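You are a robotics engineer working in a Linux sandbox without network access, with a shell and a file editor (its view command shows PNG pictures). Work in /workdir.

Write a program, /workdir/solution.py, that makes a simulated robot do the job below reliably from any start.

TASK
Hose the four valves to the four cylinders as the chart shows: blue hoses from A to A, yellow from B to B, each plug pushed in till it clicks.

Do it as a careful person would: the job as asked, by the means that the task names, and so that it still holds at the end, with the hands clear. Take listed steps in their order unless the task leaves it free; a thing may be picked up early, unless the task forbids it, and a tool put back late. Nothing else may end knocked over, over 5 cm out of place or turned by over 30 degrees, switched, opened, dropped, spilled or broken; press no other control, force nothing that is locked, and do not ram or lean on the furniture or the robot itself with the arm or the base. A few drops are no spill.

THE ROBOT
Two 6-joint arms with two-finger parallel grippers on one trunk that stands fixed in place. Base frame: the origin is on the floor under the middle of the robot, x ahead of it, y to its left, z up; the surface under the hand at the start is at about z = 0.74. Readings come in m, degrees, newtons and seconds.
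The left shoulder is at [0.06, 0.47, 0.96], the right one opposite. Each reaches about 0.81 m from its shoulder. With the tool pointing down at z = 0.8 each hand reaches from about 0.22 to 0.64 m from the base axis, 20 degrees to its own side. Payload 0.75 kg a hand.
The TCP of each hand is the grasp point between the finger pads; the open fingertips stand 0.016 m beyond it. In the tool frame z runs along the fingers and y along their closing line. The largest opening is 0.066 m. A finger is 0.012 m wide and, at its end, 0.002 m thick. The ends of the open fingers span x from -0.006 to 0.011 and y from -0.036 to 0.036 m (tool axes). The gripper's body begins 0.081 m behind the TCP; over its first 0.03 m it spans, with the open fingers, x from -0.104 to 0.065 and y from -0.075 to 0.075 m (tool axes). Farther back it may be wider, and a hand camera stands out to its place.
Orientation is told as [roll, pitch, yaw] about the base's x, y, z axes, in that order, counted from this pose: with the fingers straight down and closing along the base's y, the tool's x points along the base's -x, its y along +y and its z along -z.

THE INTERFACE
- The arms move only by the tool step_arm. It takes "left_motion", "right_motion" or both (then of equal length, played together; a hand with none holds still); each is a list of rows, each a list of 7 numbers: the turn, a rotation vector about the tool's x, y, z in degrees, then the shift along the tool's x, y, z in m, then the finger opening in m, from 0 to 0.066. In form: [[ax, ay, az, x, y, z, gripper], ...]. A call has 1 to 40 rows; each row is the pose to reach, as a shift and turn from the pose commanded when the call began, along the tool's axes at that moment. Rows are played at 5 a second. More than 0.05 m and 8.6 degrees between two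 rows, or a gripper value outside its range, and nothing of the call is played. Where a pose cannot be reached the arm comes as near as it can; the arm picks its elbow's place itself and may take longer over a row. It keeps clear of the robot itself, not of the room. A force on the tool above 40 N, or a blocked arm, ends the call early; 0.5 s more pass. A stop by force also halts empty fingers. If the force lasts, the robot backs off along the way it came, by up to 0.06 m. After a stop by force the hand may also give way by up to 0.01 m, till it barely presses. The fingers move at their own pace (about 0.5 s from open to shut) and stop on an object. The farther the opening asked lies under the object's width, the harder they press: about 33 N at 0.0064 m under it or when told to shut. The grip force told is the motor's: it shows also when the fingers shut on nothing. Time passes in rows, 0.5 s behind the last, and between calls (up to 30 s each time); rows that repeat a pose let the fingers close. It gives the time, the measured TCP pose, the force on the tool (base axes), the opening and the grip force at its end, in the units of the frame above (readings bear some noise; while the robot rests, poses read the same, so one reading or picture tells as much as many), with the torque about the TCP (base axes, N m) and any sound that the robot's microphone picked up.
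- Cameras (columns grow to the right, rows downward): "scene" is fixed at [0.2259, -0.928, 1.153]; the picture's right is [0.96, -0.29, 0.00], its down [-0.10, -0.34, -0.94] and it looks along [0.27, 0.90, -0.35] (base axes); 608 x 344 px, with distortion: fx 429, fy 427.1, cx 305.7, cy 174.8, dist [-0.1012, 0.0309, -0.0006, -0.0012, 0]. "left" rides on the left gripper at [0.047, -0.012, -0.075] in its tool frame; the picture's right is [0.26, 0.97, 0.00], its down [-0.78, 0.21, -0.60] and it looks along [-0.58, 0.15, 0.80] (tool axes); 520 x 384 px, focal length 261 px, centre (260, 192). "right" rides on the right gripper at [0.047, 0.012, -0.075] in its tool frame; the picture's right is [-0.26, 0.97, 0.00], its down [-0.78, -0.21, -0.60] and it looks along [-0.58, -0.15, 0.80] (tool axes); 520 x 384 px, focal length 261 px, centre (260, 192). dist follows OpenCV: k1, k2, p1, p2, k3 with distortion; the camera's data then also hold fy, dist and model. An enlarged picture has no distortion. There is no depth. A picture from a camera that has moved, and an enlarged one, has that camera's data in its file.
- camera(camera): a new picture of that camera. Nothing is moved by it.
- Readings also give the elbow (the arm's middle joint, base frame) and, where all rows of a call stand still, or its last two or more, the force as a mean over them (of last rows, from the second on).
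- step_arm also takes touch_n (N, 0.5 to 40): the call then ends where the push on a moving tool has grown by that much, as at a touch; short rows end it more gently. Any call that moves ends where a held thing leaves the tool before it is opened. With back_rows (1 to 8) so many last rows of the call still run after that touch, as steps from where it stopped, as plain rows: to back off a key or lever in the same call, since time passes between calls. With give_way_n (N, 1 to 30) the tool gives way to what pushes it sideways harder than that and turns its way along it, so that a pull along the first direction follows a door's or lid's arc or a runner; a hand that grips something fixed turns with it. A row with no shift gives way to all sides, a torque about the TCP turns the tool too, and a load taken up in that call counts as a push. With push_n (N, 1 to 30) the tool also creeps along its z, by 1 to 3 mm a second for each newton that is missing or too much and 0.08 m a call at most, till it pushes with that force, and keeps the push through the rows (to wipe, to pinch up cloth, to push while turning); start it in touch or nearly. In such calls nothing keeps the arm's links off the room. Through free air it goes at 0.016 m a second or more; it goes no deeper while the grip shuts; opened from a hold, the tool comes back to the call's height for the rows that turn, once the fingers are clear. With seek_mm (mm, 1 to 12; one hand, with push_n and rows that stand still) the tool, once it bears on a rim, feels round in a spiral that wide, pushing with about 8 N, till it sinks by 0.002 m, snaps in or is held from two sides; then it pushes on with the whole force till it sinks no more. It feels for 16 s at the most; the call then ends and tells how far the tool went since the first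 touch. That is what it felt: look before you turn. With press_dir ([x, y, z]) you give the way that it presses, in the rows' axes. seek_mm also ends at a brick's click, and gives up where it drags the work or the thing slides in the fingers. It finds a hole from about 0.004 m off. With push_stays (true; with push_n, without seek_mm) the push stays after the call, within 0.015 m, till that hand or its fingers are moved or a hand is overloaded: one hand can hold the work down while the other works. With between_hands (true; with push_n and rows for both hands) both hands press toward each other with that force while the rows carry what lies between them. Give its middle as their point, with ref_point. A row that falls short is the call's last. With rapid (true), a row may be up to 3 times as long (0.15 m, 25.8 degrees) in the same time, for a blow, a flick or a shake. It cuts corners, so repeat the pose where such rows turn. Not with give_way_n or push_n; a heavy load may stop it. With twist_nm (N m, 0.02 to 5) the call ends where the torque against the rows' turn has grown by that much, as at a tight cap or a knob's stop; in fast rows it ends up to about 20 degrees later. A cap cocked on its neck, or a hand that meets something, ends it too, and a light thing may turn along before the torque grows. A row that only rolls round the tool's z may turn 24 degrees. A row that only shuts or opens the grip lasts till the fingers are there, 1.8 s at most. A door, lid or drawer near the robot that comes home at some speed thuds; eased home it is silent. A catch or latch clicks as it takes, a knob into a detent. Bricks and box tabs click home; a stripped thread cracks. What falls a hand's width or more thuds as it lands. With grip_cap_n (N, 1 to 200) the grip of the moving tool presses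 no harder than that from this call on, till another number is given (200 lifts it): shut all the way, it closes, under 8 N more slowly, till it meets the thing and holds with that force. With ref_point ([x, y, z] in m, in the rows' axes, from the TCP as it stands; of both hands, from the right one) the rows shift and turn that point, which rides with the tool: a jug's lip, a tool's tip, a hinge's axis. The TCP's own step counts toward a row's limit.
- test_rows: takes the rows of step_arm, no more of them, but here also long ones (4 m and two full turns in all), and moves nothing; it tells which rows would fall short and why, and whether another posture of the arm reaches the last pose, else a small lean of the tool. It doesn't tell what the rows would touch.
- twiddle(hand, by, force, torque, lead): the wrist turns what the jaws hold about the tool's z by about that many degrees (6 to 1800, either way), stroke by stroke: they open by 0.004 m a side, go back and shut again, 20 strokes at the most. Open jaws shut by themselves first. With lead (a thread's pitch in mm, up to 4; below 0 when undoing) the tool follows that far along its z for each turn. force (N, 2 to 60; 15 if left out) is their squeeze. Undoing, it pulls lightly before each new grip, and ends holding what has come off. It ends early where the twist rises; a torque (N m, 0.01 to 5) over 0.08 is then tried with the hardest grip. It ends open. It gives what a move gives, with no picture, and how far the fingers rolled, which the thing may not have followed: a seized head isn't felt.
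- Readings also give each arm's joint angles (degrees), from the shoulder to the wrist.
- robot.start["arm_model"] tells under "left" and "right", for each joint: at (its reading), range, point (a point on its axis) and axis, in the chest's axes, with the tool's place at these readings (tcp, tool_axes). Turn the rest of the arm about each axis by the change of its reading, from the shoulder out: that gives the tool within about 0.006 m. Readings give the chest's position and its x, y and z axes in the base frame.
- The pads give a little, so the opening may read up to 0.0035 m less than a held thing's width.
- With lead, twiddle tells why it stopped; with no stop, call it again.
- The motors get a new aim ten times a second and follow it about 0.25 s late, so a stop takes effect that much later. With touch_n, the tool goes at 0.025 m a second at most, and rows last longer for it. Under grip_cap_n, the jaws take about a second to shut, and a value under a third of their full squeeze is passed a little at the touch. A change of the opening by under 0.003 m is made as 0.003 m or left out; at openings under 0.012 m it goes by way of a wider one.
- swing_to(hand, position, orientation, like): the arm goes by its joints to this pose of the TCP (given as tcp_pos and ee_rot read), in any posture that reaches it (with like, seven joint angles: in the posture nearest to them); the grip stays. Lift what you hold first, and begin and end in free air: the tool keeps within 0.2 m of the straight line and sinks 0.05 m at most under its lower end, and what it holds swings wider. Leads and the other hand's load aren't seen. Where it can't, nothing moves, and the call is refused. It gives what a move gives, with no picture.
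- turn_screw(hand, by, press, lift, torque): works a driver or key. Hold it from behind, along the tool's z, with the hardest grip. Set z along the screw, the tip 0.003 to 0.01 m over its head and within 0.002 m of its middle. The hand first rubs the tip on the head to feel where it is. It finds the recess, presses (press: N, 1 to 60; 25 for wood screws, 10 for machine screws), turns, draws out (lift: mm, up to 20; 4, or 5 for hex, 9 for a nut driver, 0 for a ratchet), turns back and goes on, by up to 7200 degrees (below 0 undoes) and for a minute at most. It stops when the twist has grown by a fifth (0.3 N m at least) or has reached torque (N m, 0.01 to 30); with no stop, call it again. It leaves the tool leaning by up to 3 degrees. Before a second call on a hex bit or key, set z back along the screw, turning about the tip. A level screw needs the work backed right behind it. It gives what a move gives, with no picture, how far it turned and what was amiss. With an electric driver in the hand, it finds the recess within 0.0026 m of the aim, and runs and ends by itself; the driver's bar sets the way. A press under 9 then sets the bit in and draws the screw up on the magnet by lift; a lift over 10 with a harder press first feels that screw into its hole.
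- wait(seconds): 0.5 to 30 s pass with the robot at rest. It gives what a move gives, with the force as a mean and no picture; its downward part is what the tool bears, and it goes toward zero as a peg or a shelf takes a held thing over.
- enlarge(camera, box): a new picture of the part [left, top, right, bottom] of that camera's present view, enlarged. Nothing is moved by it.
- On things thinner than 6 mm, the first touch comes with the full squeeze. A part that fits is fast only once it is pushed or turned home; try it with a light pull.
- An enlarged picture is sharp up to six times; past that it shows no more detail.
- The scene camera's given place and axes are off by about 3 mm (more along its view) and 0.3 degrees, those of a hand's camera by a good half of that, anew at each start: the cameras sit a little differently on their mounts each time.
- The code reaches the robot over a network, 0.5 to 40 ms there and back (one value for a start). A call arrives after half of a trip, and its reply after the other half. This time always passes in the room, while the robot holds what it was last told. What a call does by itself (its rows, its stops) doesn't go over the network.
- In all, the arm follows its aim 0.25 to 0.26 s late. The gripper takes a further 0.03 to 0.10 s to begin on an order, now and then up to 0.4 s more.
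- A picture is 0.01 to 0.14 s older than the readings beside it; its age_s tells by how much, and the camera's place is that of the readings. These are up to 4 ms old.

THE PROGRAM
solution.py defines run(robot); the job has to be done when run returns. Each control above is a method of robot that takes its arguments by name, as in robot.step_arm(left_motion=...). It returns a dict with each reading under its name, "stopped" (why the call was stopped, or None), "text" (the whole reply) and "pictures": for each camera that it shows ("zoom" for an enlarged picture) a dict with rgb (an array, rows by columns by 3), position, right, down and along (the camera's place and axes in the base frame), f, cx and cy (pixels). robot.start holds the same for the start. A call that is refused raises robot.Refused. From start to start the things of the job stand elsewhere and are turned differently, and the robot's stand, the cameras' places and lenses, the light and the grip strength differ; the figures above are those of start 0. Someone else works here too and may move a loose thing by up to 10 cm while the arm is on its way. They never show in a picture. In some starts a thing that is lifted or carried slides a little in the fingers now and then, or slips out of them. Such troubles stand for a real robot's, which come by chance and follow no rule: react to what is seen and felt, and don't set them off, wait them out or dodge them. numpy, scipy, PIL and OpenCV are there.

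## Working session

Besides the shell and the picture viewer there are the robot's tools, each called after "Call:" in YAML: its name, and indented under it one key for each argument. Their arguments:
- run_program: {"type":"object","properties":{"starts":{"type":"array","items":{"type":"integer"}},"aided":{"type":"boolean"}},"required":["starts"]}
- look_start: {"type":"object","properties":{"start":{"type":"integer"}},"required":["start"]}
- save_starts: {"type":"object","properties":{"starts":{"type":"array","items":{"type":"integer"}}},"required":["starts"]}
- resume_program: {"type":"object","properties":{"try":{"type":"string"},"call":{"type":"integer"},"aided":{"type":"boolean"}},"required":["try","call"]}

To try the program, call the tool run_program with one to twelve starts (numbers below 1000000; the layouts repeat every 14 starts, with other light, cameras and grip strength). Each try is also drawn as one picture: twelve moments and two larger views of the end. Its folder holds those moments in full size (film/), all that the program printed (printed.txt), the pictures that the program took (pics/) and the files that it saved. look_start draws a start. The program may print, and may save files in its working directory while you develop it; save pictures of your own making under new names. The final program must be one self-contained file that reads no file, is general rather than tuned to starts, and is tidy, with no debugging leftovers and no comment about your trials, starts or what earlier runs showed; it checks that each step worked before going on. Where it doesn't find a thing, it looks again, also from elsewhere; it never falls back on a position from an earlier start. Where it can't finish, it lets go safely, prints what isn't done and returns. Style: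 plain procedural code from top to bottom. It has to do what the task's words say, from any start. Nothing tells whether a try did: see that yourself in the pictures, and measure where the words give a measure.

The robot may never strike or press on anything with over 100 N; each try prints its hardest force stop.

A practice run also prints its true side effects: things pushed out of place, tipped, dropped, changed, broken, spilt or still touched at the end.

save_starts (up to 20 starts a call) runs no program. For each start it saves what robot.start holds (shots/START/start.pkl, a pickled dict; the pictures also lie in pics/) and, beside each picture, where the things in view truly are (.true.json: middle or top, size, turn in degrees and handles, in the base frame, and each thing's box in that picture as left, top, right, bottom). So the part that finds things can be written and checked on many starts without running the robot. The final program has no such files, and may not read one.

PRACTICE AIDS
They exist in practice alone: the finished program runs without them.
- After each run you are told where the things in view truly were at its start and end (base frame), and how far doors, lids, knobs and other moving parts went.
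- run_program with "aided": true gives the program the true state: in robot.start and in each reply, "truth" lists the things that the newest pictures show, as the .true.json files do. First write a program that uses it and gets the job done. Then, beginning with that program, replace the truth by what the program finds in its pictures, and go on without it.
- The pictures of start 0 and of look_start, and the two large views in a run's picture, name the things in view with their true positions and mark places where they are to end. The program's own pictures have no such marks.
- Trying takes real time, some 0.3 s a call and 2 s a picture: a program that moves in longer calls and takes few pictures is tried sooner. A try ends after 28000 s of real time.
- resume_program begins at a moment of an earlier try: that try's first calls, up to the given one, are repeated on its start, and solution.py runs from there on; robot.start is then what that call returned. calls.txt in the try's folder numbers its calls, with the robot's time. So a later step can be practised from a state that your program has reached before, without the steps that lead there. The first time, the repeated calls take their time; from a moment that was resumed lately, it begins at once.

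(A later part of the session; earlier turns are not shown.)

View /workdir/m.png

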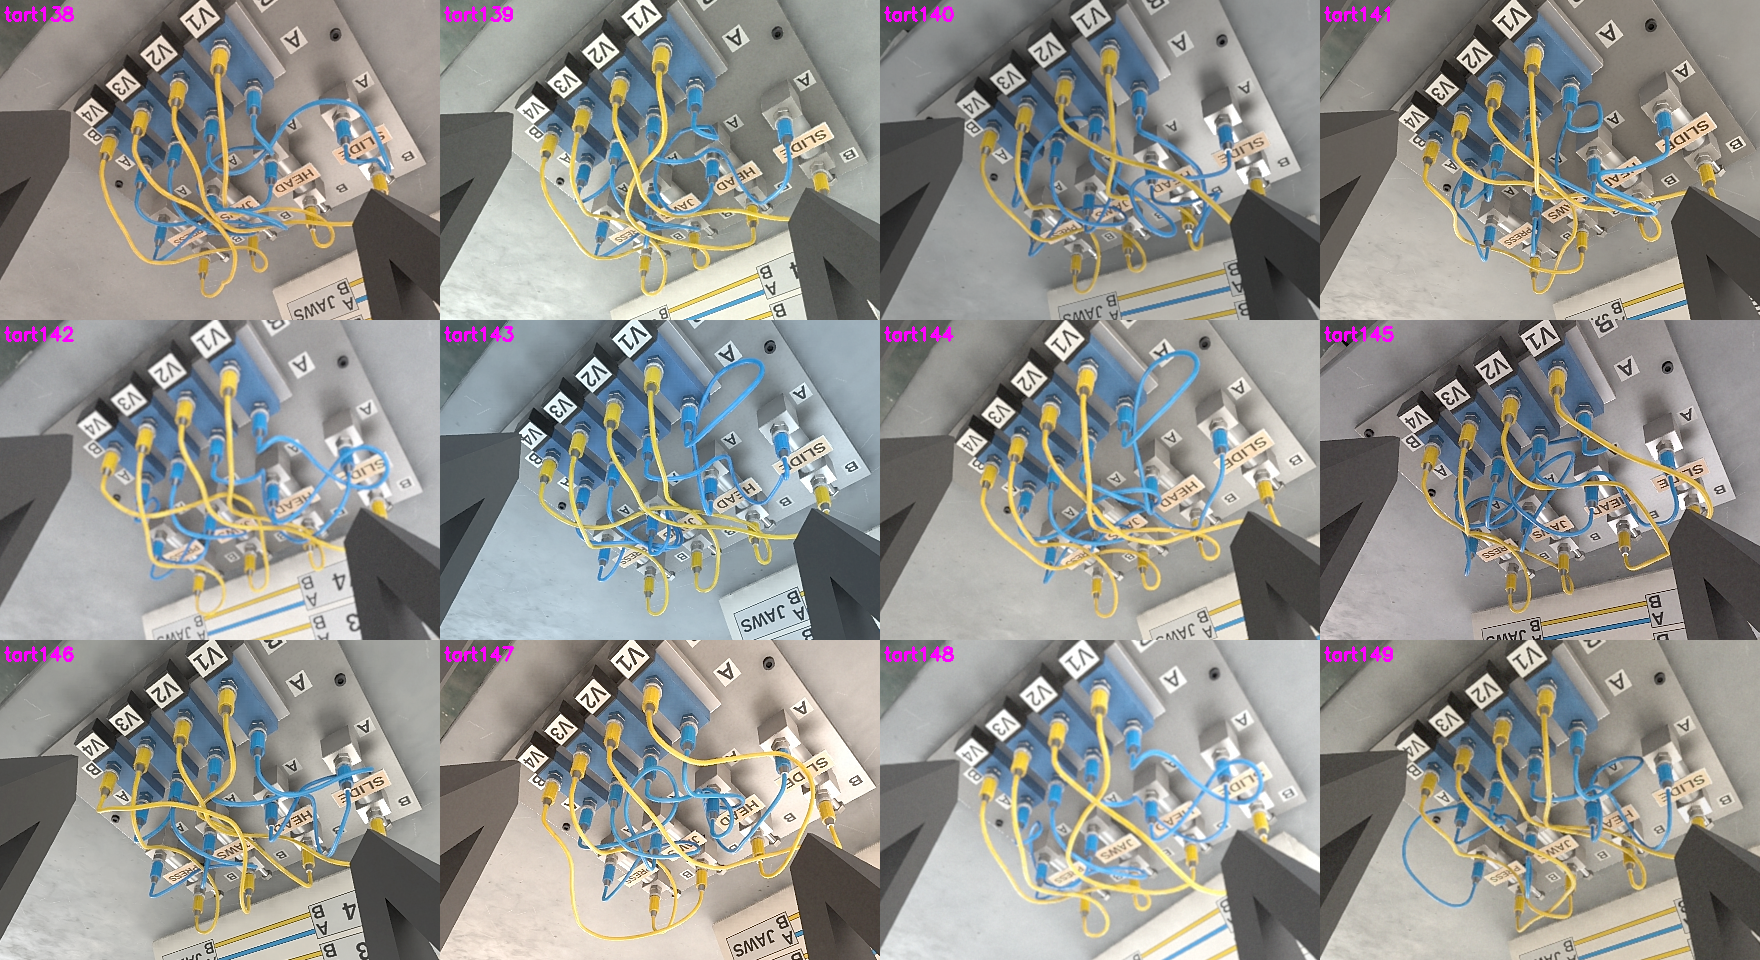

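```bash
cd /workdir && cat src/b_plate.py src/g_chart.py | grep -v '#DEV$'
```

```text
# ---------------------------------------------------------------- the plate

# The plate's frame starts on the table under the middle of its near edge. Its parts are in mm.
VALVE_Y, CYLINDER_Y = (72, 24, -24, -72), (120, 40, -40, -120)
VALVE_X, CYLINDER_X = {"A": 92.5, "B": 46.5}, {"A": 166.5, "B": 244.6}
VALVE_TOP, CYLINDER_TOP = 53.0, 54.3
PLATE_LENGTH, PLATE_HALF_WIDTH = 296.4, 162.0
PLATE_MIDDLE = np.array([130, 0, 40]) * MM
SHADES = dict(table=(115, 118, 118), plate=(105, 103, 100), metal=(150, 148, 145), barrel=(150, 148, 145),
              blue=(40, 90, 145), black=(25, 25, 25), white=(200, 198, 190), orange=(215, 175, 135),
              collar=(185, 185, 183), hole=(70, 70, 70), steel=(95, 92, 88))


def plate_parts():
    """Boxes (x0, x1, y0, y1, z0, z1, shade) and upright rounds (x, y, radius, z0, z1, shade)."""
    boxes = [(0, PLATE_LENGTH, -PLATE_HALF_WIDTH, PLATE_HALF_WIDTH, 0, 6, "plate"),
             (31.4, 107, -97.2, 97.2, 6, 14.8, "metal")]
    rounds, ports = [], []
    for y in VALVE_Y:
        boxes += [(33.5, 105, y - 13.7, y + 13.7, 14.8, 35.7, "blue"),
                  (5.6, 33.5, y - 13.7, y + 13.7, 10.8, 35.7, "black"),
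                  (8.3, 28.7, y - 13.3, y + 13.3, 35.7, 35.8, "white")]
        ports += [(x, y, VALVE_TOP) for x in VALVE_X.values()]
    for y in CYLINDER_Y:
        boxes += [(x - 11.8, x + 11.8, y - 14.7, y + 14.7, 6, 35.4, "metal") for x in CYLINDER_X.values()]
        boxes += [(x - 8.2, x + 8.2, y + 18.8, y + 35.2, 6, 6.1, "white") for x in (166.6, 281.1)]
        boxes += [(178.3, 232.8, y - 11.8, y + 11.8, 11, 29.4, "barrel"),
                  (199.5, 221.8, y - 28.2, y + 28.2, 35.3, 35.8, "orange")]
        ports += [(x, y, CYLINDER_TOP) for x in CYLINDER_X.values()]
    for x, y, top in ports:
        rounds += [(x, y, 7.7, 35.5, top - 2.5, "steel"), (x, y, 8.1, top - 2.5, top, "collar"),
                   (x, y, 3.4, top, top + 0.05, "hole")]
    for s in (-1, 1):
        boxes += [(x - 9.2, x + 9.2, s * 116.1 - 9.2, s * 116.1 + 9.2, 6, 6.1, "white") for x in VALVE_X.values()]
        rounds += [(x, s * 147.8, 5.1, 6, 9.4, "black") for x in (13.6, 109.5)]
    return boxes, rounds


def plate_model():
    """The parts as arrays, with points and tangents along their upper edges."""
    boxes, rounds = plate_parts()
    edges = []
    for x0, x1, y0, y1, _, z, shade in boxes:
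        corners = np.array([[x0, y0, z], [x1, y0, z], [x1, y1, z], [x0, y1, z]], float)
        for a, b in zip(corners, np.roll(corners, -1, axis=0)):
            count = max(3, int(np.linalg.norm(b - a) / (12 if shade == "plate" else 4)))
            if shade != "barrel":
                edges += [(point, unit(b - a)) for point in np.linspace(a, b, count + 2)[1:-1]]
    for x, y, radius, _, z, shade in rounds:
        if shade != "steel":
            edges += [([x, y, z] + radius * level(a), level(a + 90)) for a in range(0, 360, 30)]
    names = [part[-1] for part in boxes + rounds] + ["table"]
    return SimpleNamespace(boxes=np.array([b[:6] for b in boxes]) * MM, rounds=np.array([r[:5] for r in rounds]) * MM,
                           names=np.array(names), shades=np.array([SHADES[name] for name in names], float),
                           points=np.array([e[0] for e in edges]) * MM, tangents=np.array([e[1] for e in edges]))


PLATE = plate_model()


def cast(origin, directions):
    """For each ray in the plate's frame: how far it gets, which part it meets, and whether on its top."""
    d = np.where(np.abs(directions) < 1e-9, 1e-9, directions)
    a, b = ((PLATE.boxes[:, k::2] - origin)[None] / d[:, None] for k in (0, 1))
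    low = np.minimum(a, b)
    enter = low.max(2)
    on_box = np.where((enter <= np.maximum(a, b).min(2)) & (enter > 0), enter, np.inf)
    box_top = low[:, :, 2] >= enter
    offset = origin[:2] - PLATE.rounds[:, :2]
    square, cross = (d[:, :2] ** 2).sum(1)[:, None], d[:, :2] @ offset.T
    gap = cross ** 2 - square * ((offset ** 2).sum(1) - PLATE.rounds[:, 2] ** 2)
    root = np.sqrt(np.maximum(gap, 0))
    a, b = ((PLATE.rounds[:, k] - origin[2]) / d[:, 2:] for k in (3, 4))
    enter = np.maximum((-cross - root) / square, np.minimum(a, b))
    leave = np.minimum((-cross + root) / square, np.maximum(a, b))
    on_round = np.where((gap > 0) & (enter <= leave) & (enter > 0), enter, np.inf)
    distance = np.c_[on_box, on_round, np.full(len(d), 1e3)]
    top = np.c_[box_top, np.minimum(a, b) >= enter, np.ones(len(d), bool)]
    ray, part = np.arange(len(d)), distance.argmin(1)
    return distance[ray, part], part, top[ray, part]


def visible_edges(picture, camera):
    """Edge points that should show, with their normals in the picture and the contrast to expect."""
    shown = np.flatnonzero(inside(picture, project(picture, PLATE.points, camera), 4))
    shown = shown[cast(camera[0], PLATE.points[shown] - camera[0])[0] > 0.995]
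    points = PLATE.points[shown]
    pixels = project(picture, points, camera)
    normals = unit(project(picture, points + 1e-4 * PLATE.tangents[shown], camera) - pixels)[:, ::-1] * [1, -1]
    contrast, grey = 0, True
    for side in (1, -1):
        _, part, top = cast(camera[0], rays(picture, pixels + 1.2 * side * normals, camera))
        contrast = contrast + side * np.log(PLATE.shades[part] * np.where(top, 1, 0.65)[:, None] + 15)
        grey = grey & np.isin(PLATE.names[part], ["metal", "barrel", "plate", "table"])
    strong = (np.linalg.norm(contrast, axis=1) > 0.5) & ~grey
    return points[strong], normals[strong], contrast[strong]


def find_edges(image, pixels, normals, contrast, search):
    """How far along each normal the expected edge lies, and how clear it is."""
    steps = np.arange(-search - 2, search + 2.01, 0.5)
    strip = sample(image, pixels[:, None] + steps[None, :, None] * normals[:, None])
    steps, size, rows = steps[2:-2], np.linalg.norm(contrast, axis=1), np.arange(len(pixels))
    change = np.log(strip[:, 4:] + 15) - np.log(strip[:, :-4] + 15)
    score = np.einsum("ijk,ik->ij", change, contrast / size[:, None])
    score -= 0.5 * np.sqrt(np.maximum((change ** 2).sum(2) - score ** 2, 0))
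    peaks = (score >= np.roll(score, 1, 1)) & (score >= np.roll(score, -1, 1))
    best = (np.minimum(score, 0.45 * size[:, None]) * (1 - 0.5 * (steps / search) ** 2) * peaks).argmax(1)
    clear = np.clip((score[rows, best] / size - 0.08) / 0.2, 0, 1)
    slope = np.einsum("ijk,ik->ij", strip[:, 4:] - strip[:, :-4], contrast)
    best = np.where(np.abs(np.arange(len(steps)) - best[:, None]) <= 2, slope, -np.inf).argmax(1)
    best = np.clip(best, 1, len(steps) - 2)
    return steps[best] + 0.5 * peak_offset(*(slope[rows, best + k] for k in (-1, 0, 1))), clear


def track_plate(picture, camera, searches=(10, 7, 5, 3, 2, 2)):
    """Refines a camera's pose in the plate's frame; also gives how many edge points fit, and their share."""
    def nudged(x):
        R = rot(np.degrees(x[3:]))
        return pivot + R @ (camera[0] - pivot) + x[:3], R @ camera[1]

    image, total = smooth(picture.rgb, 0.7), np.zeros(6)
    for search in searches:
        points, normals, contrast = visible_edges(picture, camera)
        if len(points) < 60:
            return camera, 0, 0
        pixels, pivot = project(picture, points, camera), points.mean(0)
        offsets, clear = find_edges(image, pixels, normals, contrast, search)
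        goals = pixels + normals * offsets[:, None]
        stiffness = np.diag(np.repeat([search / 0.01, search / 0.08], 3) ** 2)
        for spread in (0.6, 0.6, 0.3, 0.3):
            pixels = project(picture, points, camera)
            miss = ((goals - pixels) * normals).sum(1)
            J = np.stack([((project(picture, points, nudged(x)) - pixels) * normals).sum(1) / 1e-4
                          for x in 1e-4 * np.eye(6)], 1)
            weights = clear / (1 + (miss / (search * spread)) ** 2) ** 2
            x = np.linalg.solve(J.T @ (J * weights[:, None]) + stiffness, J.T @ (weights * miss) - stiffness @ total)
            total += x
            camera = nudged(x)
    fitting = (clear * (np.abs(miss) < 1)).sum()
    return camera, fitting, fitting / len(points)


def spot_plate(picture):
    """A rough pose of the plate, from the blue valves and the orange tags."""
    cell = 0.004
    xs, ys = np.arange(0.1, 0.9, cell), np.arange(-0.45, 0.45, cell)
    pixels = project(picture, np.stack(np.meshgrid(xs, ys, [TABLE + 0.035], indexing="ij"), -1)[:, :, 0])
    seen = inside(picture, pixels)
    flat = sample(smooth(np.log(picture.rgb + 15.0), 0.8), pixels)
    hue = flat[..., 2] - flat[..., 0]
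    hue -= np.median(hue[seen]) if seen.any() else 0
    maps = dict(blue=np.clip((hue - 0.3) / 0.2, 0, 1), orange=np.clip((-hue - 0.12) / 0.1, 0, 1) * (hue > -0.7))
    grid = np.stack(np.meshgrid(*[np.arange(-48, 49) * cell] * 2, indexing="ij"), -1)
    best = (-np.inf,)
    for yaw in range(-30, 31, 2):
        x, y = np.moveaxis(grid @ rot_z(yaw)[:2, :2] + PLATE_MIDDLE[:2], -1, 0)
        score = 0
        for name, found in maps.items():
            mask = smooth(sum((x > b[0]) & (x < b[1]) & (y > b[2]) & (y < b[3])
                              for b in PLATE.boxes[PLATE.names[:len(PLATE.boxes)] == name]), 1)
            score = score + cv2.filter2D(np.float32(found * seen), -1, mask - 0.8 * smooth(mask, 4),
                                         borderType=cv2.BORDER_CONSTANT)
        i, j = np.unravel_index(score.argmax(), score.shape)
        if score[i, j] > best[0]:
            best = score[i, j], np.array([xs[i], ys[j], TABLE]) - PLATE_MIDDLE[0] * level(yaw), rot_z(yaw)
    return best[1:]


def on_plate(x, y, z):
    return job.plate[0] + job.plate[1] @ np.array([x, y, z]) * MM


def note_plate(hand, picture, rough=False):
    """Measures the plate in a hand's picture and keeps that for the calibration; False if it doesn't show."""
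    guesses = [job.plate] if job.plate else []
    if rough:
        origin, axes = spot_plate(picture)
        pitch = VALVE_Y[0] - VALVE_Y[1]
        guesses += [(origin + axes @ [x * MM, y * MM, 0], axes)
                    for x, y in ((0, 0), (10, 0), (-10, 0), (0, 10), (0, -10), (0, pitch), (0, -pitch))]
    place, look = picture.camera
    camera, fitting, share = max((track_plate(picture, (axes.T @ (place - origin), axes.T @ look))
                                  for origin, axes in guesses), key=lambda result: result[1])
    if fitting < 200 or share < 0.42:
        return False
    job.views.append((hand, picture.q, camera))
    return True


def calibrate():
    """Fits both arms' errors and the plate's pose to all views of the plate."""
    spread = np.r_[500, 500, 1, 0.1, 0.1, 30, np.tile(np.repeat([3, 3, 2, 0.3, 1.5, 0.2], 3), 2)]
    noise = np.repeat([0.3, 0.06], 3)

    def unpack(x):
        return (x[:3] * MM + [0.3, 0, TABLE], rot(x[3:6])), dict(zip(HANDS, x[6:].reshape(2, -1)))

    def misses(x):
        (origin, axes), errors = unpack(x)
        rows = []
        for hand, q, (seen_place, seen_look) in job.views:
            place, look = camera_pose(hand, q, errors[hand])
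            R = look @ seen_look.T
            shift = place + R @ (PLATE_MIDDLE - seen_place) - origin - axes @ PLATE_MIDDLE
            rows.append(np.r_[shift / MM, np.degrees(cv2.Rodrigues(axes.T @ R)[0][:, 0])])
        return np.array(rows)

    x, weights = np.zeros(len(spread)), np.ones((len(job.views), 1))
    for _ in range(3):
        x = least_squares(lambda x: np.r_[(weights * misses(x) / noise).ravel(), x / spread], x, method="lm",
                          x_scale=np.minimum(spread, 3), ftol=1e-4).x
        weights = 1 / np.sqrt(1 + (misses(x) / noise / 3) ** 2).max(1, keepdims=True)
    job.plate, errors = unpack(x)
    for hand in HANDS:
        job.arm[hand].errors = errors[hand]


# ---------------------------------------------------------------- the chart

# Places on the chart are in hundredths of a line's length, from the left end of the top line.
LINE_ENDS = np.array([(x, 36 * row + y) for row in range(4) for y in (0, 15.6) for x in (0, 100)], float)
NAME_COLUMNS = {"valve": (-68, -10), "cylinder": (108, 176)}
# The name labels on the plate, in mm: x and y of their middles, and half the height and width of their print.
LABELS = {"valve": (18.5, VALVE_Y, 9, 12.3), "cylinder": (210.6, CYLINDER_Y, 9.5, 26.5)}
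LABEL_HEIGHT = 35.8


def bars(picture, colour):
    """The two ends of each straight bar of this colour in a picture."""
    _, parts = cv2.connectedComponents(np.uint8(colour_map(picture, colour) > 0.4))
    found = []
    for k in np.flatnonzero(np.bincount(parts.ravel())[1:] > 60) + 1:
        points = np.argwhere(parts == k)[:, ::-1] + 0.5
        axes = np.linalg.eigh(np.cov(points.T))[1]
        width, length = np.sqrt(12) * (points @ axes).std(0)
        if length > 6 * width and len(points) > 0.75 * width * length:
            found.append(points.mean(0) + np.outer([-0.5, 0.5], length * axes[:, 1]))
    return found


def find_chart(picture):
    """The homography from the chart to a picture, found by its four pairs of lines; or None."""
    pairs, yellows = [], bars(picture, "yellow")
    for blue in bars(picture, "blue") if yellows else []:
        yellow = min(yellows, key=lambda bar: np.linalg.norm(bar.mean(0) - blue.mean(0)))
        down = yellow.mean(0) - blue.mean(0)
        blue, yellow = (bar if np.linalg.det([bar[1] - bar[0], down]) > 0 else bar[::-1] for bar in (blue, yellow))
        if np.linalg.norm(yellow - blue, axis=1).max() < 0.45 * np.linalg.norm(blue[1] - blue[0]):
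            pairs.append(np.r_[blue, yellow])
    for rows in itertools.permutations(pairs, 4):
        ends = np.concatenate(rows)
        H, _ = cv2.findHomography(ends, LINE_ENDS)
        if H is not None and np.abs(cv2.perspectiveTransform(ends[None], H) - LINE_ENDS).max() < 5:
            return np.linalg.inv(H)
    return None


def label_print(picture, kind, k):
    """The name on a valve or cylinder, upright and cut to size; None if no print shows."""
    x, ys, height, width = LABELS[kind]
    right, down = np.meshgrid(np.arange(-width, width, 0.2), np.arange(-height, height, 0.2))
    points = np.dstack([x - down, ys[k] - right, np.full(down.shape, LABEL_HEIGHT)]) * MM @ job.plate[1].T
    grey = sample(smooth(picture.rgb, 0.7).mean(2), project(picture, job.plate[0] + points))
    paper, ink = np.percentile(grey, (85, 5))
    _, parts, stats, middles = cv2.connectedComponentsWithStats(np.uint8(grey < (paper + ink) / 2))
    central = np.all(np.abs(middles[:, ::-1] / grey.shape - 0.5) < [0.25, 0.44], axis=1)
    letters = np.isin(parts, np.flatnonzero(central & (stats[:, 4] > 200))) & (parts > 0)
    if not letters.any():
        return None
    left, top, width, height = cv2.boundingRect(np.uint8(letters))
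    return np.pad(np.float32(~letters[top:top + height, left:left + width]), height // 6, constant_values=1)


def likeness(name, field):
    """How well a name, at the size that suits it best, matches some place in a field of the chart."""
    best = -1
    for height, stretch in itertools.product(np.arange(24, 50, 1.5), (0.9, 0.95, 1, 1.05, 1.1)):
        size = int(height * stretch * name.shape[1] / name.shape[0]), int(height)
        if size[0] <= field.shape[1]:
            template = smooth(cv2.resize(name, size, interpolation=cv2.INTER_AREA), 1.2)
            best = max(best, cv2.matchTemplate(field, template, cv2.TM_CCOEFF_NORMED).max())
    return best


def match_column(picture, H, kind, names):
    """Which valve or cylinder each row of the chart names; None if that isn't clear."""
    if H is None or any(name is None for name in names):
        return None
    grey = smooth(picture.rgb, 0.5).mean(2)
    grid = np.meshgrid(np.arange(*NAME_COLUMNS[kind], 0.5), np.arange(-8, 24, 0.5))
    fields = [sample(grey, cv2.perspectiveTransform(np.dstack(grid) + [0, top], H)) for top in LINE_ENDS[::4, 1]]
    scores = np.array([[likeness(name, field) for name in names] for field in fields])
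    chosen, ranked = scores.argmax(1), np.sort(scores)
    clear = len(set(chosen)) == 4 and ranked[:, -1].min() > 0.7 and (ranked[:, -1] - ranked[:, -2]).min() > 0.03
    return chosen.tolist() if clear else None


def read_labels(look):
    """The names on the valves and cylinders; each look is from another place."""
    names = {kind: [None] * 4 for kind in LABELS}
    for hand in HANDS:
        for kind, (x, ys, _, _) in LABELS.items():
            for k in np.flatnonzero(np.sign(ys) == SIDE[hand]):
                label = on_plate(x, ys[k], LABEL_HEIGHT)
                views = viewpoints(hand, label, look + 1)
                if views:
                    look_from(hand, views[-1])
                    names[kind][k] = label_print(close_up(hand, label, 0.035), kind, k)
        travel({hand: [parked(hand)]})
    return names


def chart_pictures():
    """Pictures of what stands behind the plate, from one camera after the other."""
    behind = on_plate(PLATE_LENGTH + 135, 0, 120)
    for radius in (0.24, 0.36):
        yield scene_close_up(behind, radius)
    for hand in HANDS:
        R = slanted(-UP, level(-35 * SIDE[hand]), 25)
        for pixel in ((0, 30), (-50, 30), (50, 30)):
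            look_from(hand, near(hand, aimed(hand, R, behind, 0.56, pixel), R))
            yield close_up(hand, behind, 0.25)
        travel({hand: [parked(hand)]})


def read_chart():
    """The pairs of ports that the chart joins."""
    columns = dict.fromkeys(LABELS)
    for look in range(3):
        names = read_labels(look)
        for picture in chart_pictures():
            H = find_chart(picture)
            for kind in LABELS:
                columns[kind] = columns[kind] or match_column(picture, H, kind, names[kind])
            if all(columns.values()):
                travel({hand: [parked(hand)] for hand in HANDS})
                return [(("valve", valve, letter), ("cylinder", cylinder, letter))
                        for valve, cylinder in zip(columns["valve"], columns["cylinder"]) for letter in COLOURS]
    raise Setback("the chart can't be read")
```

```bash
cd /workdir && cat src/c_plug.py | grep -v '#DEV$'
```

```text
# ---------------------------------------------------------------- plugs in pictures

# A plug is given by the middle of its coloured sleeve and its axis, which points to the steel stem.
SLEEVE_RADIUS, SLEEVE_HALF, STEM_END = np.array([6.4, 11, 22]) * MM
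HOLE_RADIUS = 3.5 * MM
PLUG_HEIGHT = 30 * MM  # over its port
SLEEVE_SIDE, COLOUR_EDGE, STEEL = range(3)
# Flanks as (from, to, radius there, radius there, points, kind); in mm along the axis.
FLANKS = ((-9, 9, 6.4, 6.4, 10, SLEEVE_SIDE), (14, 20, 3, 3, 5, STEEL), (-13.5, -18, 4.03, 3.19, 4, STEEL))


def tint(rgb, colour):
    r, g, b = np.moveaxis(rgb, -1, 0)
    return b - r if colour == "blue" else np.minimum(r, 1.25 * g) - b


def colour_map(picture, colour):
    """For each pixel, from 0 to 1, how surely it has a hose's colour."""
    rgb = smooth(picture.rgb, 0.7)
    washed_out = np.clip((rgb[..., 1] - 215) / 35, 0, 1)
    return np.clip((tint(rgb, colour) / (rgb.max(2) + 20) * (1 + washed_out) - 0.3) / 0.2, 0, 1)


def in_fingers(points, width):
    """Which points, in the tool frame, lie inside the fingers."""
    x, y, back = points[..., 0], np.abs(points[..., 1]) - width / 2, 16.5 * MM - points[..., 2]
    return (back > 0) & (y > -0.5 * MM) & (y < 3 * MM + 0.43 * back) & (np.abs(x - 2.5 * MM) < 5.5 * MM + 0.25 * back)


def outline(eye, centre, axis):
    """Points, tangents, outward directions and kinds along a plug's outline as seen from the eye."""
    height = (eye - centre) @ axis
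    distance = np.linalg.norm(eye - centre - axis * height)
    front = unit(eye - centre - axis * height)
    across = np.cross(axis, front)
    rows = []
    for start, end, first, last, count, kind in FLANKS:
        for station, radius in zip(np.linspace(start, end, count) * MM, np.linspace(first, last, count) * MM):
            k = min(radius / distance, 1)
            rows += [(centre + station * axis + radius * (side * np.sqrt(1 - k * k) * across + k * front),
                      axis, side * across, kind) for side in (-1, 1)]
    rim, ends, middle = np.linspace(-66, 66, 12), np.r_[-75:-45:10, 55:85:10], np.linspace(-40, 40, 6)
    arcs = [(10.7, 6.43, rim, 1, COLOUR_EDGE)] if height < SLEEVE_HALF else [(11, 6.1, 180 + ends, 1, COLOUR_EDGE)]
    if height > -SLEEVE_HALF:
        arcs += [(-11, 6.1, rim, -1, COLOUR_EDGE)]
    else:
        arcs += [(-11, 6.1, 180 + ends, -1, COLOUR_EDGE), (-11, 4.5, middle, -1, COLOUR_EDGE)]
    arcs += [(-19, 3, middle * 0.6, 1, COLOUR_EDGE) if height > -19 * MM else (-19, 2, middle, 1, COLOUR_EDGE),
             (22, 2.2, middle + 180 * (height > STEM_END), 1, STEEL)]
    for station, radius, angles, facing, kind in arcs:
        rows += [(centre + station * MM * axis + radius * MM * (np.sin(a) * across + np.cos(a) * front),
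                  np.cos(a) * across - np.sin(a) * front, facing * axis, kind) for a in np.radians(angles)]
    return [np.array(column) for column in zip(*rows)]


def plug_edges(picture, layers, centre, axis, search, holder):
    """Outline points of a plug with the edges that the picture shows near them."""
    eye = picture.camera[0]
    points, tangents, outwards, kinds = outline(eye, centre, axis)
    per_metre = picture.f / np.linalg.norm(centre - eye)
    trust = np.array([0.3, 0.4, 0.25 if search < 1.1 * MM else 0.01])
    search = max(2, search * per_metre)
    pixels = project(picture, points)
    normals = unit(project(picture, points + 1e-5 * tangents) - pixels)[:, ::-1] * [1, -1]
    normals *= np.sign(((project(picture, points + 1e-5 * outwards) - pixels) * normals).sum(1))[:, None]
    steps = np.arange(-search - 1.5, search + 1.6, 0.5)
    strip = sample(layers, pixels[:, None] + steps[None, :, None] * normals[:, None])
    drop, steps, rows = strip[:, :-4] - strip[:, 4:], steps[2:-2], np.arange(len(points))
    steel = (kinds == STEEL)[:, None]
    slope = np.where(steel, np.abs(drop[..., 1]), drop[..., 0])
    score = np.where(steel, slope / (strip[..., 1].max(1, keepdims=True) + 20), drop[..., 2])
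    best = (score * (1 - 0.5 * (steps / search) ** 2)).argmax(1)
    weights = np.clip((score[rows, best] - 0.03) / 0.1, 0, 1) * trust[kinds]
    best = np.where(np.abs(np.arange(len(steps)) - best[:, None]) <= 2, slope, -np.inf).argmax(1)
    best = np.clip(best, 1, len(steps) - 2)
    offsets = steps[best] + 0.5 * peak_offset(*(slope[rows, best + k] for k in (-1, 0, 1)))
    shown = inside(picture, pixels, 2)
    if holder:
        p, R = holder
        sight = points[:, None] + unit(eye - points)[:, None] * np.linspace(0, 0.02, 11)[:, None]
        shown &= ~in_fingers((sight - p) @ R, 2 * SLEEVE_RADIUS).any(1)
    return SimpleNamespace(picture=picture, points=points[shown], normals=normals[shown], kinds=kinds[shown],
                           goals=(pixels + normals * offsets[:, None])[shown], weights=weights[shown],
                           search=search, noise=max(0.5, 0.1 * MM * per_metre), per_metre=per_metre)


def fit_plug(pictures, colour, centre, axis, prior, holder=None, searches=(2, 1.4, 1, 0.7, 0.5)):
    """Fits a plug to its outline in pictures. prior(centre, axis) gives further misses, in spreads.

    Also gives the share of the outline that fits."""
    def moved(x):
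        R = rot(x[3:5] @ hinges)
        return centre + x[:3] * MM, R @ axis, R

    def misses(x):
        c, a, R = moved(x)
        girth = 0.12 * MM * x[5]  # the sleeve has facets, so its width changes as it rolls
        return np.concatenate([(((project(e.picture, c + (e.points - centre) @ R.T) - e.goals) * e.normals).sum(1)
                                + girth * e.per_metre * (e.kinds == SLEEVE_SIDE)) / e.noise for e in edges]
                              + [prior(c, a), x[5:]])

    blurred = [smooth(picture.rgb, 0.8) for picture in pictures]
    layers = [np.dstack([tint(rgb, colour), rgb.mean(2), tint(rgb, colour) / (rgb.max(2) + 20)]) for rgb in blurred]
    for search in searches:
        edges = [plug_edges(picture, layer, centre, axis, search * MM, holder)
                 for picture, layer in zip(pictures, layers)]
        clear = np.concatenate([e.weights for e in edges])
        width = np.concatenate([np.full(len(e.points), e.search / e.noise) for e in edges])
        hinges, x = np.linalg.svd(axis[None])[2][1:], np.zeros(6)
        for spread in (0.7, 0.7, 0.4, 0.4):
            miss = misses(x)
            J = np.stack([(misses(x + d) - miss) / 1e-3 for d in 1e-3 * np.eye(6)], 1)
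            weights = np.ones(len(miss))
            weights[:len(clear)] = clear / (1 + (miss[:len(clear)] / (width * spread)) ** 2) ** 2
            x -= np.linalg.solve(J.T @ (J * weights[:, None]) + 1e-4 * np.eye(6), J.T @ (weights * miss))
        centre, axis, _ = moved(x)
    fitting = (np.abs(miss[:len(clear)]) < 2.5) & (clear > 0.03)
    return centre, axis, fitting.sum() / max(len(fitting), 20)


def fit_hole(picture, port):
    """Where the hole of a port lies near its expected place, and the share of its rim that shows.

    The hole's floor is shiny, so it may look darker or brighter than the collar."""
    image = np.log(smooth(picture.rgb, 1).mean(2) + 15)
    radial = np.array([level(a) for a in range(0, 360, 10)])
    per_mm = picture.f * MM / np.linalg.norm(port - picture.camera[0])
    rim, collar = (project(picture, port + radius * radial) for radius in (HOLE_RADIUS, 1.5 * HOLE_RADIUS))
    normals = unit(np.roll(rim, 1, 0) - np.roll(rim, -1, 0))[:, ::-1] * [1, -1]

    def contrast(pixels):
        return np.abs(sample(image, pixels + 0.2 * per_mm * normals) - sample(image, pixels - 0.2 * per_mm * normals))

    shifts = np.array(list(itertools.product(np.arange(-2.4, 2.5, 0.15), repeat=2)))[:, None] * per_mm
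    on_rim, on_collar = (np.tanh(contrast(ring + shifts) / 0.06).mean(1) for ring in (rim, collar))
    shift = shifts[(on_rim - 0.5 * on_collar).argmax(), 0]
    steps = np.linspace(-0.5, 0.5, 41) * per_mm
    strength = contrast(rim + shift + steps[:, None, None] * normals)
    peaks = np.maximum(strength - 0.7 * strength.max(0), 1e-9)
    offsets, A = steps @ peaks / peaks.sum(0), np.c_[normals, np.ones(len(rim))]
    clear = np.clip(strength.max(0) / 0.03 - 0.7, 0, 1) * inside(picture, rim + shift, 3)
    found = least_squares(lambda x: np.r_[clear * (A @ x - offsets), 0.1 * x], np.zeros(3), loss="cauchy",
                          f_scale=0.1 * per_mm)
    sight = unit(rays(picture, (project(picture, port) + shift + found.x[:2])[None])[0])
    share = np.mean((clear > 0.5) & (np.abs(found.fun[:-3]) < 0.16 * per_mm))
    return picture.camera[0] + sight * ((port - picture.camera[0]) @ sight), share


def silhouette(picture, centre, axis, start, end, radius):
    across = unit(np.cross(axis, centre - picture.camera[0]))
    a = np.arange(16)[:, None] * np.pi / 8
    ring = radius * (np.cos(a) * across + np.sin(a) * np.cross(axis, across))
    ends = np.r_[centre + start * axis + ring, centre + end * axis + ring]
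    return cv2.convexHull(project(picture, ends).astype(np.float32))[:, 0]


def spot_plug(picture, colour, centre, axis, radius, turns=(0,), scales=(1,)):
    """The best match of a plug's silhouette within a radius of where it is expected: score, centre, axis."""
    eye, look = picture.camera
    depth = (centre - eye) @ look[:, 2]
    shrink = min(1, depth / picture.f / MM)
    found = cv2.resize(colour_map(picture, colour), None, fx=shrink, fy=shrink, interpolation=cv2.INTER_AREA)
    expected = project(picture, centre)
    pixels = (np.dstack(np.meshgrid(*map(np.arange, found.shape[::-1]))) + 0.5) / shrink
    off = np.linalg.norm(pixels - expected, axis=2) * depth / (radius * picture.f)
    best = (-np.inf, centre, axis)
    for scale, angle in itertools.product(scales, turns):
        c, a, half = eye + (centre - eye) * scale, rot(unit(centre - eye) * angle) @ axis, int(45 / min(scale, 1))
        masks = []
        for part in np.array([(-11, 11, 6.5), (-13.5, 13.5, 9), (-20, 20, 3), (-28, -22, 2)]) * MM:
            masks.append(np.zeros((2 * half + 1,) * 2, np.uint8))
            corners = (silhouette(picture, c, a, *part) - expected) * shrink + half
            cv2.fillConvexPoly(masks[-1], np.int32(corners * 16), 255, cv2.LINE_AA, 4)
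        sleeve, halo, steel, hose = np.float32(masks)
        parts = sleeve, np.maximum(halo - sleeve, 0), np.maximum(steel - sleeve, 0), hose
        template = sum(weight * part / max(part.sum(), 255) for weight, part in zip((1, -0.7, -0.3, 0.15), parts))
        score = cv2.filter2D(found, -1, template, borderType=cv2.BORDER_CONSTANT)
        score = np.where(off < 1, score - 0.1 * off ** 2, -9)
        at = np.unravel_index(score.argmax(), score.shape)
        if score[at] > best[0]:
            best = score[at], eye + rays(picture, pixels[at][None])[0] * depth * scale, a
    return best


def lying(centre, axis):
    """The prior for a plug that lies on the table."""
    return np.array([(centre[2] - on_plate(0, 0, 0)[2] - SLEEVE_RADIUS) / (0.7 * MM), axis[2] / 0.03])


def strip_along(picture, centre, axis, start, end, half_width):
    """The pixels of a strip along a plug's axis that faces the camera; its measures are in mm."""
    along, across = np.meshgrid(np.arange(start, end) * MM, np.arange(-half_width, half_width + 1) * MM)
    sideways = unit(np.cross(axis, centre - picture.camera[0]))
    return project(picture, centre + along[..., None] * axis + across[..., None] * sideways)


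def tail_lead(picture, found, centre, axis):
    """How much more the hose's colour runs on behind a plug than in front of it."""
    behind, ahead = (sample(found, strip_along(picture, centre, way * axis, 22, 42, 2)).max(0).mean() for way in (-1, 1))
    return behind - ahead


def hose_at_stem(picture, centre, axis):
    pixels = strip_along(picture, centre, axis, 13.5, 25, 7)
    return sum(sample(colour_map(picture, colour), pixels).mean() for colour in COLOURS.values()) > 0.2


def clutter(picture, found, centre, axis, room):
    """How much hose lies within `room` of a lying plug, where the fingers would come down."""
    along, across = np.meshgrid(np.arange(-room, room - 13 * MM, MM), np.arange(0.01, room + MM / 2, MM))
    return np.mean([sample(found, project(picture, centre + along[..., None] * axis
                                          + side * across[..., None] * np.cross(UP, axis))) for side in (-1, 1)])


def plugs_on_table(picture, colour):
    xs, ys = np.arange(0.1, 0.95, MM), np.arange(-0.7, 0.7, MM)
    ground = np.stack(np.meshgrid(xs, ys, [on_plate(0, 0, 0)[2] + SLEEVE_RADIUS], indexing="ij"), -1)[:, :, 0]
    pixels, local = project(picture, ground), (ground - job.plate[0]) @ job.plate[1] / MM
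    free = (np.abs(local[..., 1]) > PLATE_HALF_WIDTH - 25) | (local[..., 0] < 0) | (local[..., 0] > PLATE_LENGTH)
    found = colour_map(picture, colour)
    thick = cv2.blur(sample(found, pixels) * inside(picture, pixels) * free, (9, 9)) > 0.85
    _, _, stats, middles = cv2.connectedComponentsWithStats(np.uint8(thick))
    plugs = []
    for j, i in np.rint(middles[1:][stats[1:, 4] >= 15]).astype(int):
        score, centre, axis = spot_plug(picture, colour, ground[i, j], level(0), 0.008, range(0, 180, 15))
        sight = centre - picture.camera[0]
        centre, axis, _ = fit_plug([picture], colour, centre, unit(axis - sight * axis[2] / sight[2]), lying)
        lead = tail_lead(picture, found, centre, axis)
        centre, axis, share = fit_plug([picture], colour, centre, axis if lead > 0 else -axis, lying)
        if score > 0.5 and share > 0.5 and abs(lead) > 0.15:
            by_plate = abs(local[i, j, 1]) < PLATE_HALF_WIDTH + 18 and 0 < local[i, j, 0] < PLATE_LENGTH
            doubt = (clutter(picture, found, centre, axis, 0.022) + 0.1 * by_plate
                     + 0.2 * max(0, 0.7 - abs(lead)) + max(0, 0.72 - share) + max(0, 0.7 - score))
            along, across, _ = np.abs((ground[thick] - centre) @ rot_z(azimuth_of(axis))).T
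            neighbours = ground[thick][((along > 0.014) | (across > 0.007)) & (np.hypot(along, across) < 0.045)]
            plugs.append(SimpleNamespace(centre=centre, axis=axis, doubt=doubt, neighbours=neighbours, picture=picture))
    return plugs
```

```bash
cd /workdir; cat runs/0[2-4]*/dev.log | grep SETBACK | cut -d' ' -f3- | sed 's/row [0-9]*/row N/; s/(left hand)\|(right hand)//' | cut -c1-110 | sort | uniq -c | sort -rn
```

```text
     47 SETBACK the plug keeps out of the fingers
     44 SETBACK no loose blue hose is in sight and reach
     36 SETBACK the fingers don't get down to the plug
     34 SETBACK stopped in row N : the force on the tool passed its limit at 40 N (the readings are from after the sto
     34 SETBACK no upright plug shows
     34 SETBACK no hanging plug shows
     23 SETBACK the plug isn't where it should be in the fingers
     14 SETBACK no loose yellow hose is in sight and reach
     12 SETBACK the plug isn't where it was
     10 SETBACK stopped in row N : the force on the tool passed its limit at 50 N (the readings are from after the sto
      9 SETBACK the plug doesn't go home; a hose may lie under it
      8 SETBACK stopped in row N : the arm was blocked; the commanded pose is now the measured one
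      6 SETBACK regrip
      5 SETBACK stopped in row N : the force on the tool passed its limit at 51 N (the readings are from after the sto
      5 SETBACK stopped in row N : the force on the tool passed its limit at 49 N (the readings are from after the sto
      4 SETBACK stopped in row N : the held thing left the tool; the commanded pose is now the measured one
      3 SETBACK the plug is gone
      3 SETBACK the plug has moved in the fingers
      2 SETBACK stopped in row N : the force on the tool passed its limit at 60 N (the readings are from after the sto
      2 SETBACK stopped in row N : the force on the tool passed its limit at 53 N (the readings are from after the sto
      2 SETBACK stopped in row N : the force on the tool passed its limit at 48 N (the readings are from after the sto
      1 SETBACK the stem doesn't find the hole
      1 SETBACK the plug doesn't come out
      1 SETBACK stopped in row N : the force on the tool passed its limit at 59 N (the readings are from after the sto
      1 SETBACK stopped in row N : the force on the tool passed its limit at 57 N (the readings are from after the sto
      1 SETBACK stopped in row N : the force on the tool passed its limit at 54 N (the readings are from after the sto
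      1 SETBACK stopped in row N : the force on the tool passed its limit at 47 N (the readings are from after the sto
      1 SETBACK stopped in row N : the force on the tool passed its limit at 41 N (the readings are from after the sto
      1 SETBACK forced
```

```bash
cd /workdir; grep -B4 -A8 "SETBACK.*held thing left" runs/0[2-4]*/dev.log | cut -c1-190
```

```text
runs/020_start32/dev.log-36 66.1 pick left (1, 48, 0, -8) 0.86 0.8 [-1.9 -0.9 -1.5] [ 0.28   -0.9596 -0.0273]
runs/020_start32/dev.log-38 69.2 at plug [-0.  -1.   2.8]
runs/020_start32/dev.log-39 70.5 closed left 0.0112 ('slant 46', array([-2.1,  0. , -1. ]))
runs/020_start32/dev.log-40 72.5 TEXT ['stopped in row 5 (left hand): the held thing left the tool; the commanded pose is now the measured one']
runs/020_start32/dev.log:40 72.5 SETBACK stopped in row 5 (left hand): the held thing left the tool; the commanded pose is now the measured one
runs/020_start32/dev.log-50 89.0   plug [0.267 0.15  0.747] -78 0.86 0.81 1.0
runs/020_start32/dev.log-50 89.0   plug [0.312 0.167 0.747] -77 0.86 0.78 0.61
runs/020_start32/dev.log-50 89.0   plug [0.347 0.132 0.747] -88 0.81 0.8 1.0
runs/020_start32/dev.log-50 89.0   plug [0.39  0.134 0.747] -88 0.77 0.82 1.0
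runs/020_start32/dev.log-50 89.0   plug [0.424 0.14  0.747] -90 0.87 0.84 1.0
runs/020_start32/dev.log-50 89.0   plug [0.468 0.14  0.747] -89 0.84 0.91 1.0
runs/020_start32/dev.log-52 93.3 pick left (1, 48, 0, 0) 0.87 0.85 [-1.4 -2.  -1.3] [ 0.0442 -0.9989 -0.0161]
runs/020_start32/dev.log-54 96.4 at plug [ 1.  -0.4  1.5]
--
runs/032_start89/dev.log-233 368.6 pick left (1, 48, 20, 16) 0.91 0.73 [ 0.9 -0.4 -0.4] [-0.2569 -0.9663 -0.0146]
runs/032_start89/dev.log-235 371.7 at plug [2.1 0.8 3.8]
runs/032_start89/dev.log-236 373.0 closed left 0.0109 ('slant 53', array([-3.5,  0. ,  0.3]))
runs/032_start89/dev.log-238 377.5 TEXT ['heard: thud', 'stopped in row 4 (left hand): the held thing left the tool; the commanded pose is now the measured one']
runs/032_start89/dev.log:238 377.5 SETBACK stopped in row 4 (left hand): the held thing left the tool; the commanded pose is now the measured one
runs/032_start89/dev.log-249 396.4   plug [0.65  0.215 0.747] -85 0.78 0.81 1.0
runs/032_start89/dev.log-249 396.4   plug [0.701 0.219 0.747] -87 0.81 0.82 1.0
runs/032_start89/dev.log-251 399.6 pick left (1, 48, 10, 8) 0.87 0.73 [ 0.6 -0.5 -0.5] [ 0.0632 -0.9979 -0.0138]
runs/032_start89/dev.log-253 402.7 at plug [ 0.3 -0.3  2.6]
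runs/032_start89/dev.log-254 404.1 closed left 0.0109 ('slant 48', array([-1.9,  0. , -0.5]))
runs/032_start89/dev.log-258 416.4 held left 0.93 [-1.   1.2  0.9] [-1.5 -0.4  1.7] 0.0109
runs/032_start89/dev.log-259 416.4 upright right 0.87 0.88 [0.4096 0.0655 1.0018] [-1. -3.]
runs/032_start89/dev.log-261 417.7 upright right 0.94 0.81 [0.4109 0.0555 1.0022] [-0. -3.]
--
runs/034_start104/dev.log-287 445.2 pick right (1, 48, 0, 0) 0.88 0.88 [-1.2  0.7 -0.7] [-0.0719  0.9964 -0.044 ]
runs/034_start104/dev.log-289 448.3 at plug [0.5 0.1 1.7]
runs/034_start104/dev.log-290 449.6 closed right 0.0114 ('slant 45', array([-0.1,  0. , -0.1]))
runs/034_start104/dev.log-292 453.1 TEXT ['heard: thud', 'stopped in row 5 (right hand): the held thing left the tool; the commanded pose is now the measured one']
runs/034_start104/dev.log:292 453.1 SETBACK stopped in row 5 (right hand): the held thing left the tool; the commanded pose is now the measured one
runs/034_start104/dev.log-303 470.3   plug [ 0.371 -0.292  0.747] 109 0.61 0.51 -0.13
runs/034_start104/dev.log-303 470.3   plug [ 0.372 -0.204  0.746] 97 0.64 0.86 -0.96
runs/034_start104/dev.log-303 470.3   plug [ 0.373 -0.322  0.747] -86 0.56 0.84 0.99
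runs/034_start104/dev.log-303 470.3   plug [ 0.405 -0.294  0.746] 91 0.74 0.78 -1.0
runs/034_start104/dev.log-303 470.3   plug [ 0.402 -0.324  0.747] -88 0.51 0.62 0.85
runs/034_start104/dev.log-303 470.3   plug [ 0.408 -0.37   0.747] -138 0.45 0.38 0.49
runs/034_start104/dev.log-303 470.3   plug [ 0.416 -0.202  0.746] 95 0.67 0.86 -1.0
runs/034_start104/dev.log-303 470.3   plug [ 0.471 -0.227  0.746] 59 0.71 0.93 -1.0
--
runs/034_start108/dev.log-157 246.8 pick left (1, 48, 0, 0) 0.88 0.78 [ 0.5 -0.8 -0.7] [ 0.1208 -0.9926 -0.0098]
runs/034_start108/dev.log-159 249.9 at plug [ 0.2 -0.2  0.9]
runs/034_start108/dev.log-160 251.2 closed left 0.0115 ('slant 47', array([ 0.6,  0. , -0.3]))
runs/034_start108/dev.log-162 255.0 TEXT ['heard: thud', 'stopped in row 6 (left hand): the held thing left the tool; the commanded pose is now the measured one']
runs/034_start108/dev.log:162 255.0 SETBACK stopped in row 6 (left hand): the held thing left the tool; the commanded pose is now the measured one
runs/034_start108/dev.log-173 272.6   plug [0.441 0.262 0.747] -65 0.84 0.81 1.0
runs/034_start108/dev.log-173 272.6   plug [0.477 0.285 0.747] -64 0.79 0.81 1.0
runs/034_start108/dev.log-173 272.6   plug [0.535 0.293 0.747] -98 0.82 0.8 0.79
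runs/034_start108/dev.log-173 272.6   plug [0.578 0.287 0.747] -98 0.78 0.85 1.0
runs/034_start108/dev.log-175 276.6 pick left (1, 48, 0, 0) 0.87 0.81 [ 0.8 -1.1 -0.5] [ 0.4317 -0.9018 -0.0211]
runs/034_start108/dev.log-177 279.7 at plug [ 0.3 -0.1  0.7]
runs/034_start108/dev.log-178 281.0 closed left 0.0115 ('slant 47', array([ 0.8,  0. , -0.2]))
runs/034_start108/dev.log-182 293.0 held left 0.88 [-1.4 -0.8  1.1] [ 2.3  0.4 -2.6] 0.0112
```

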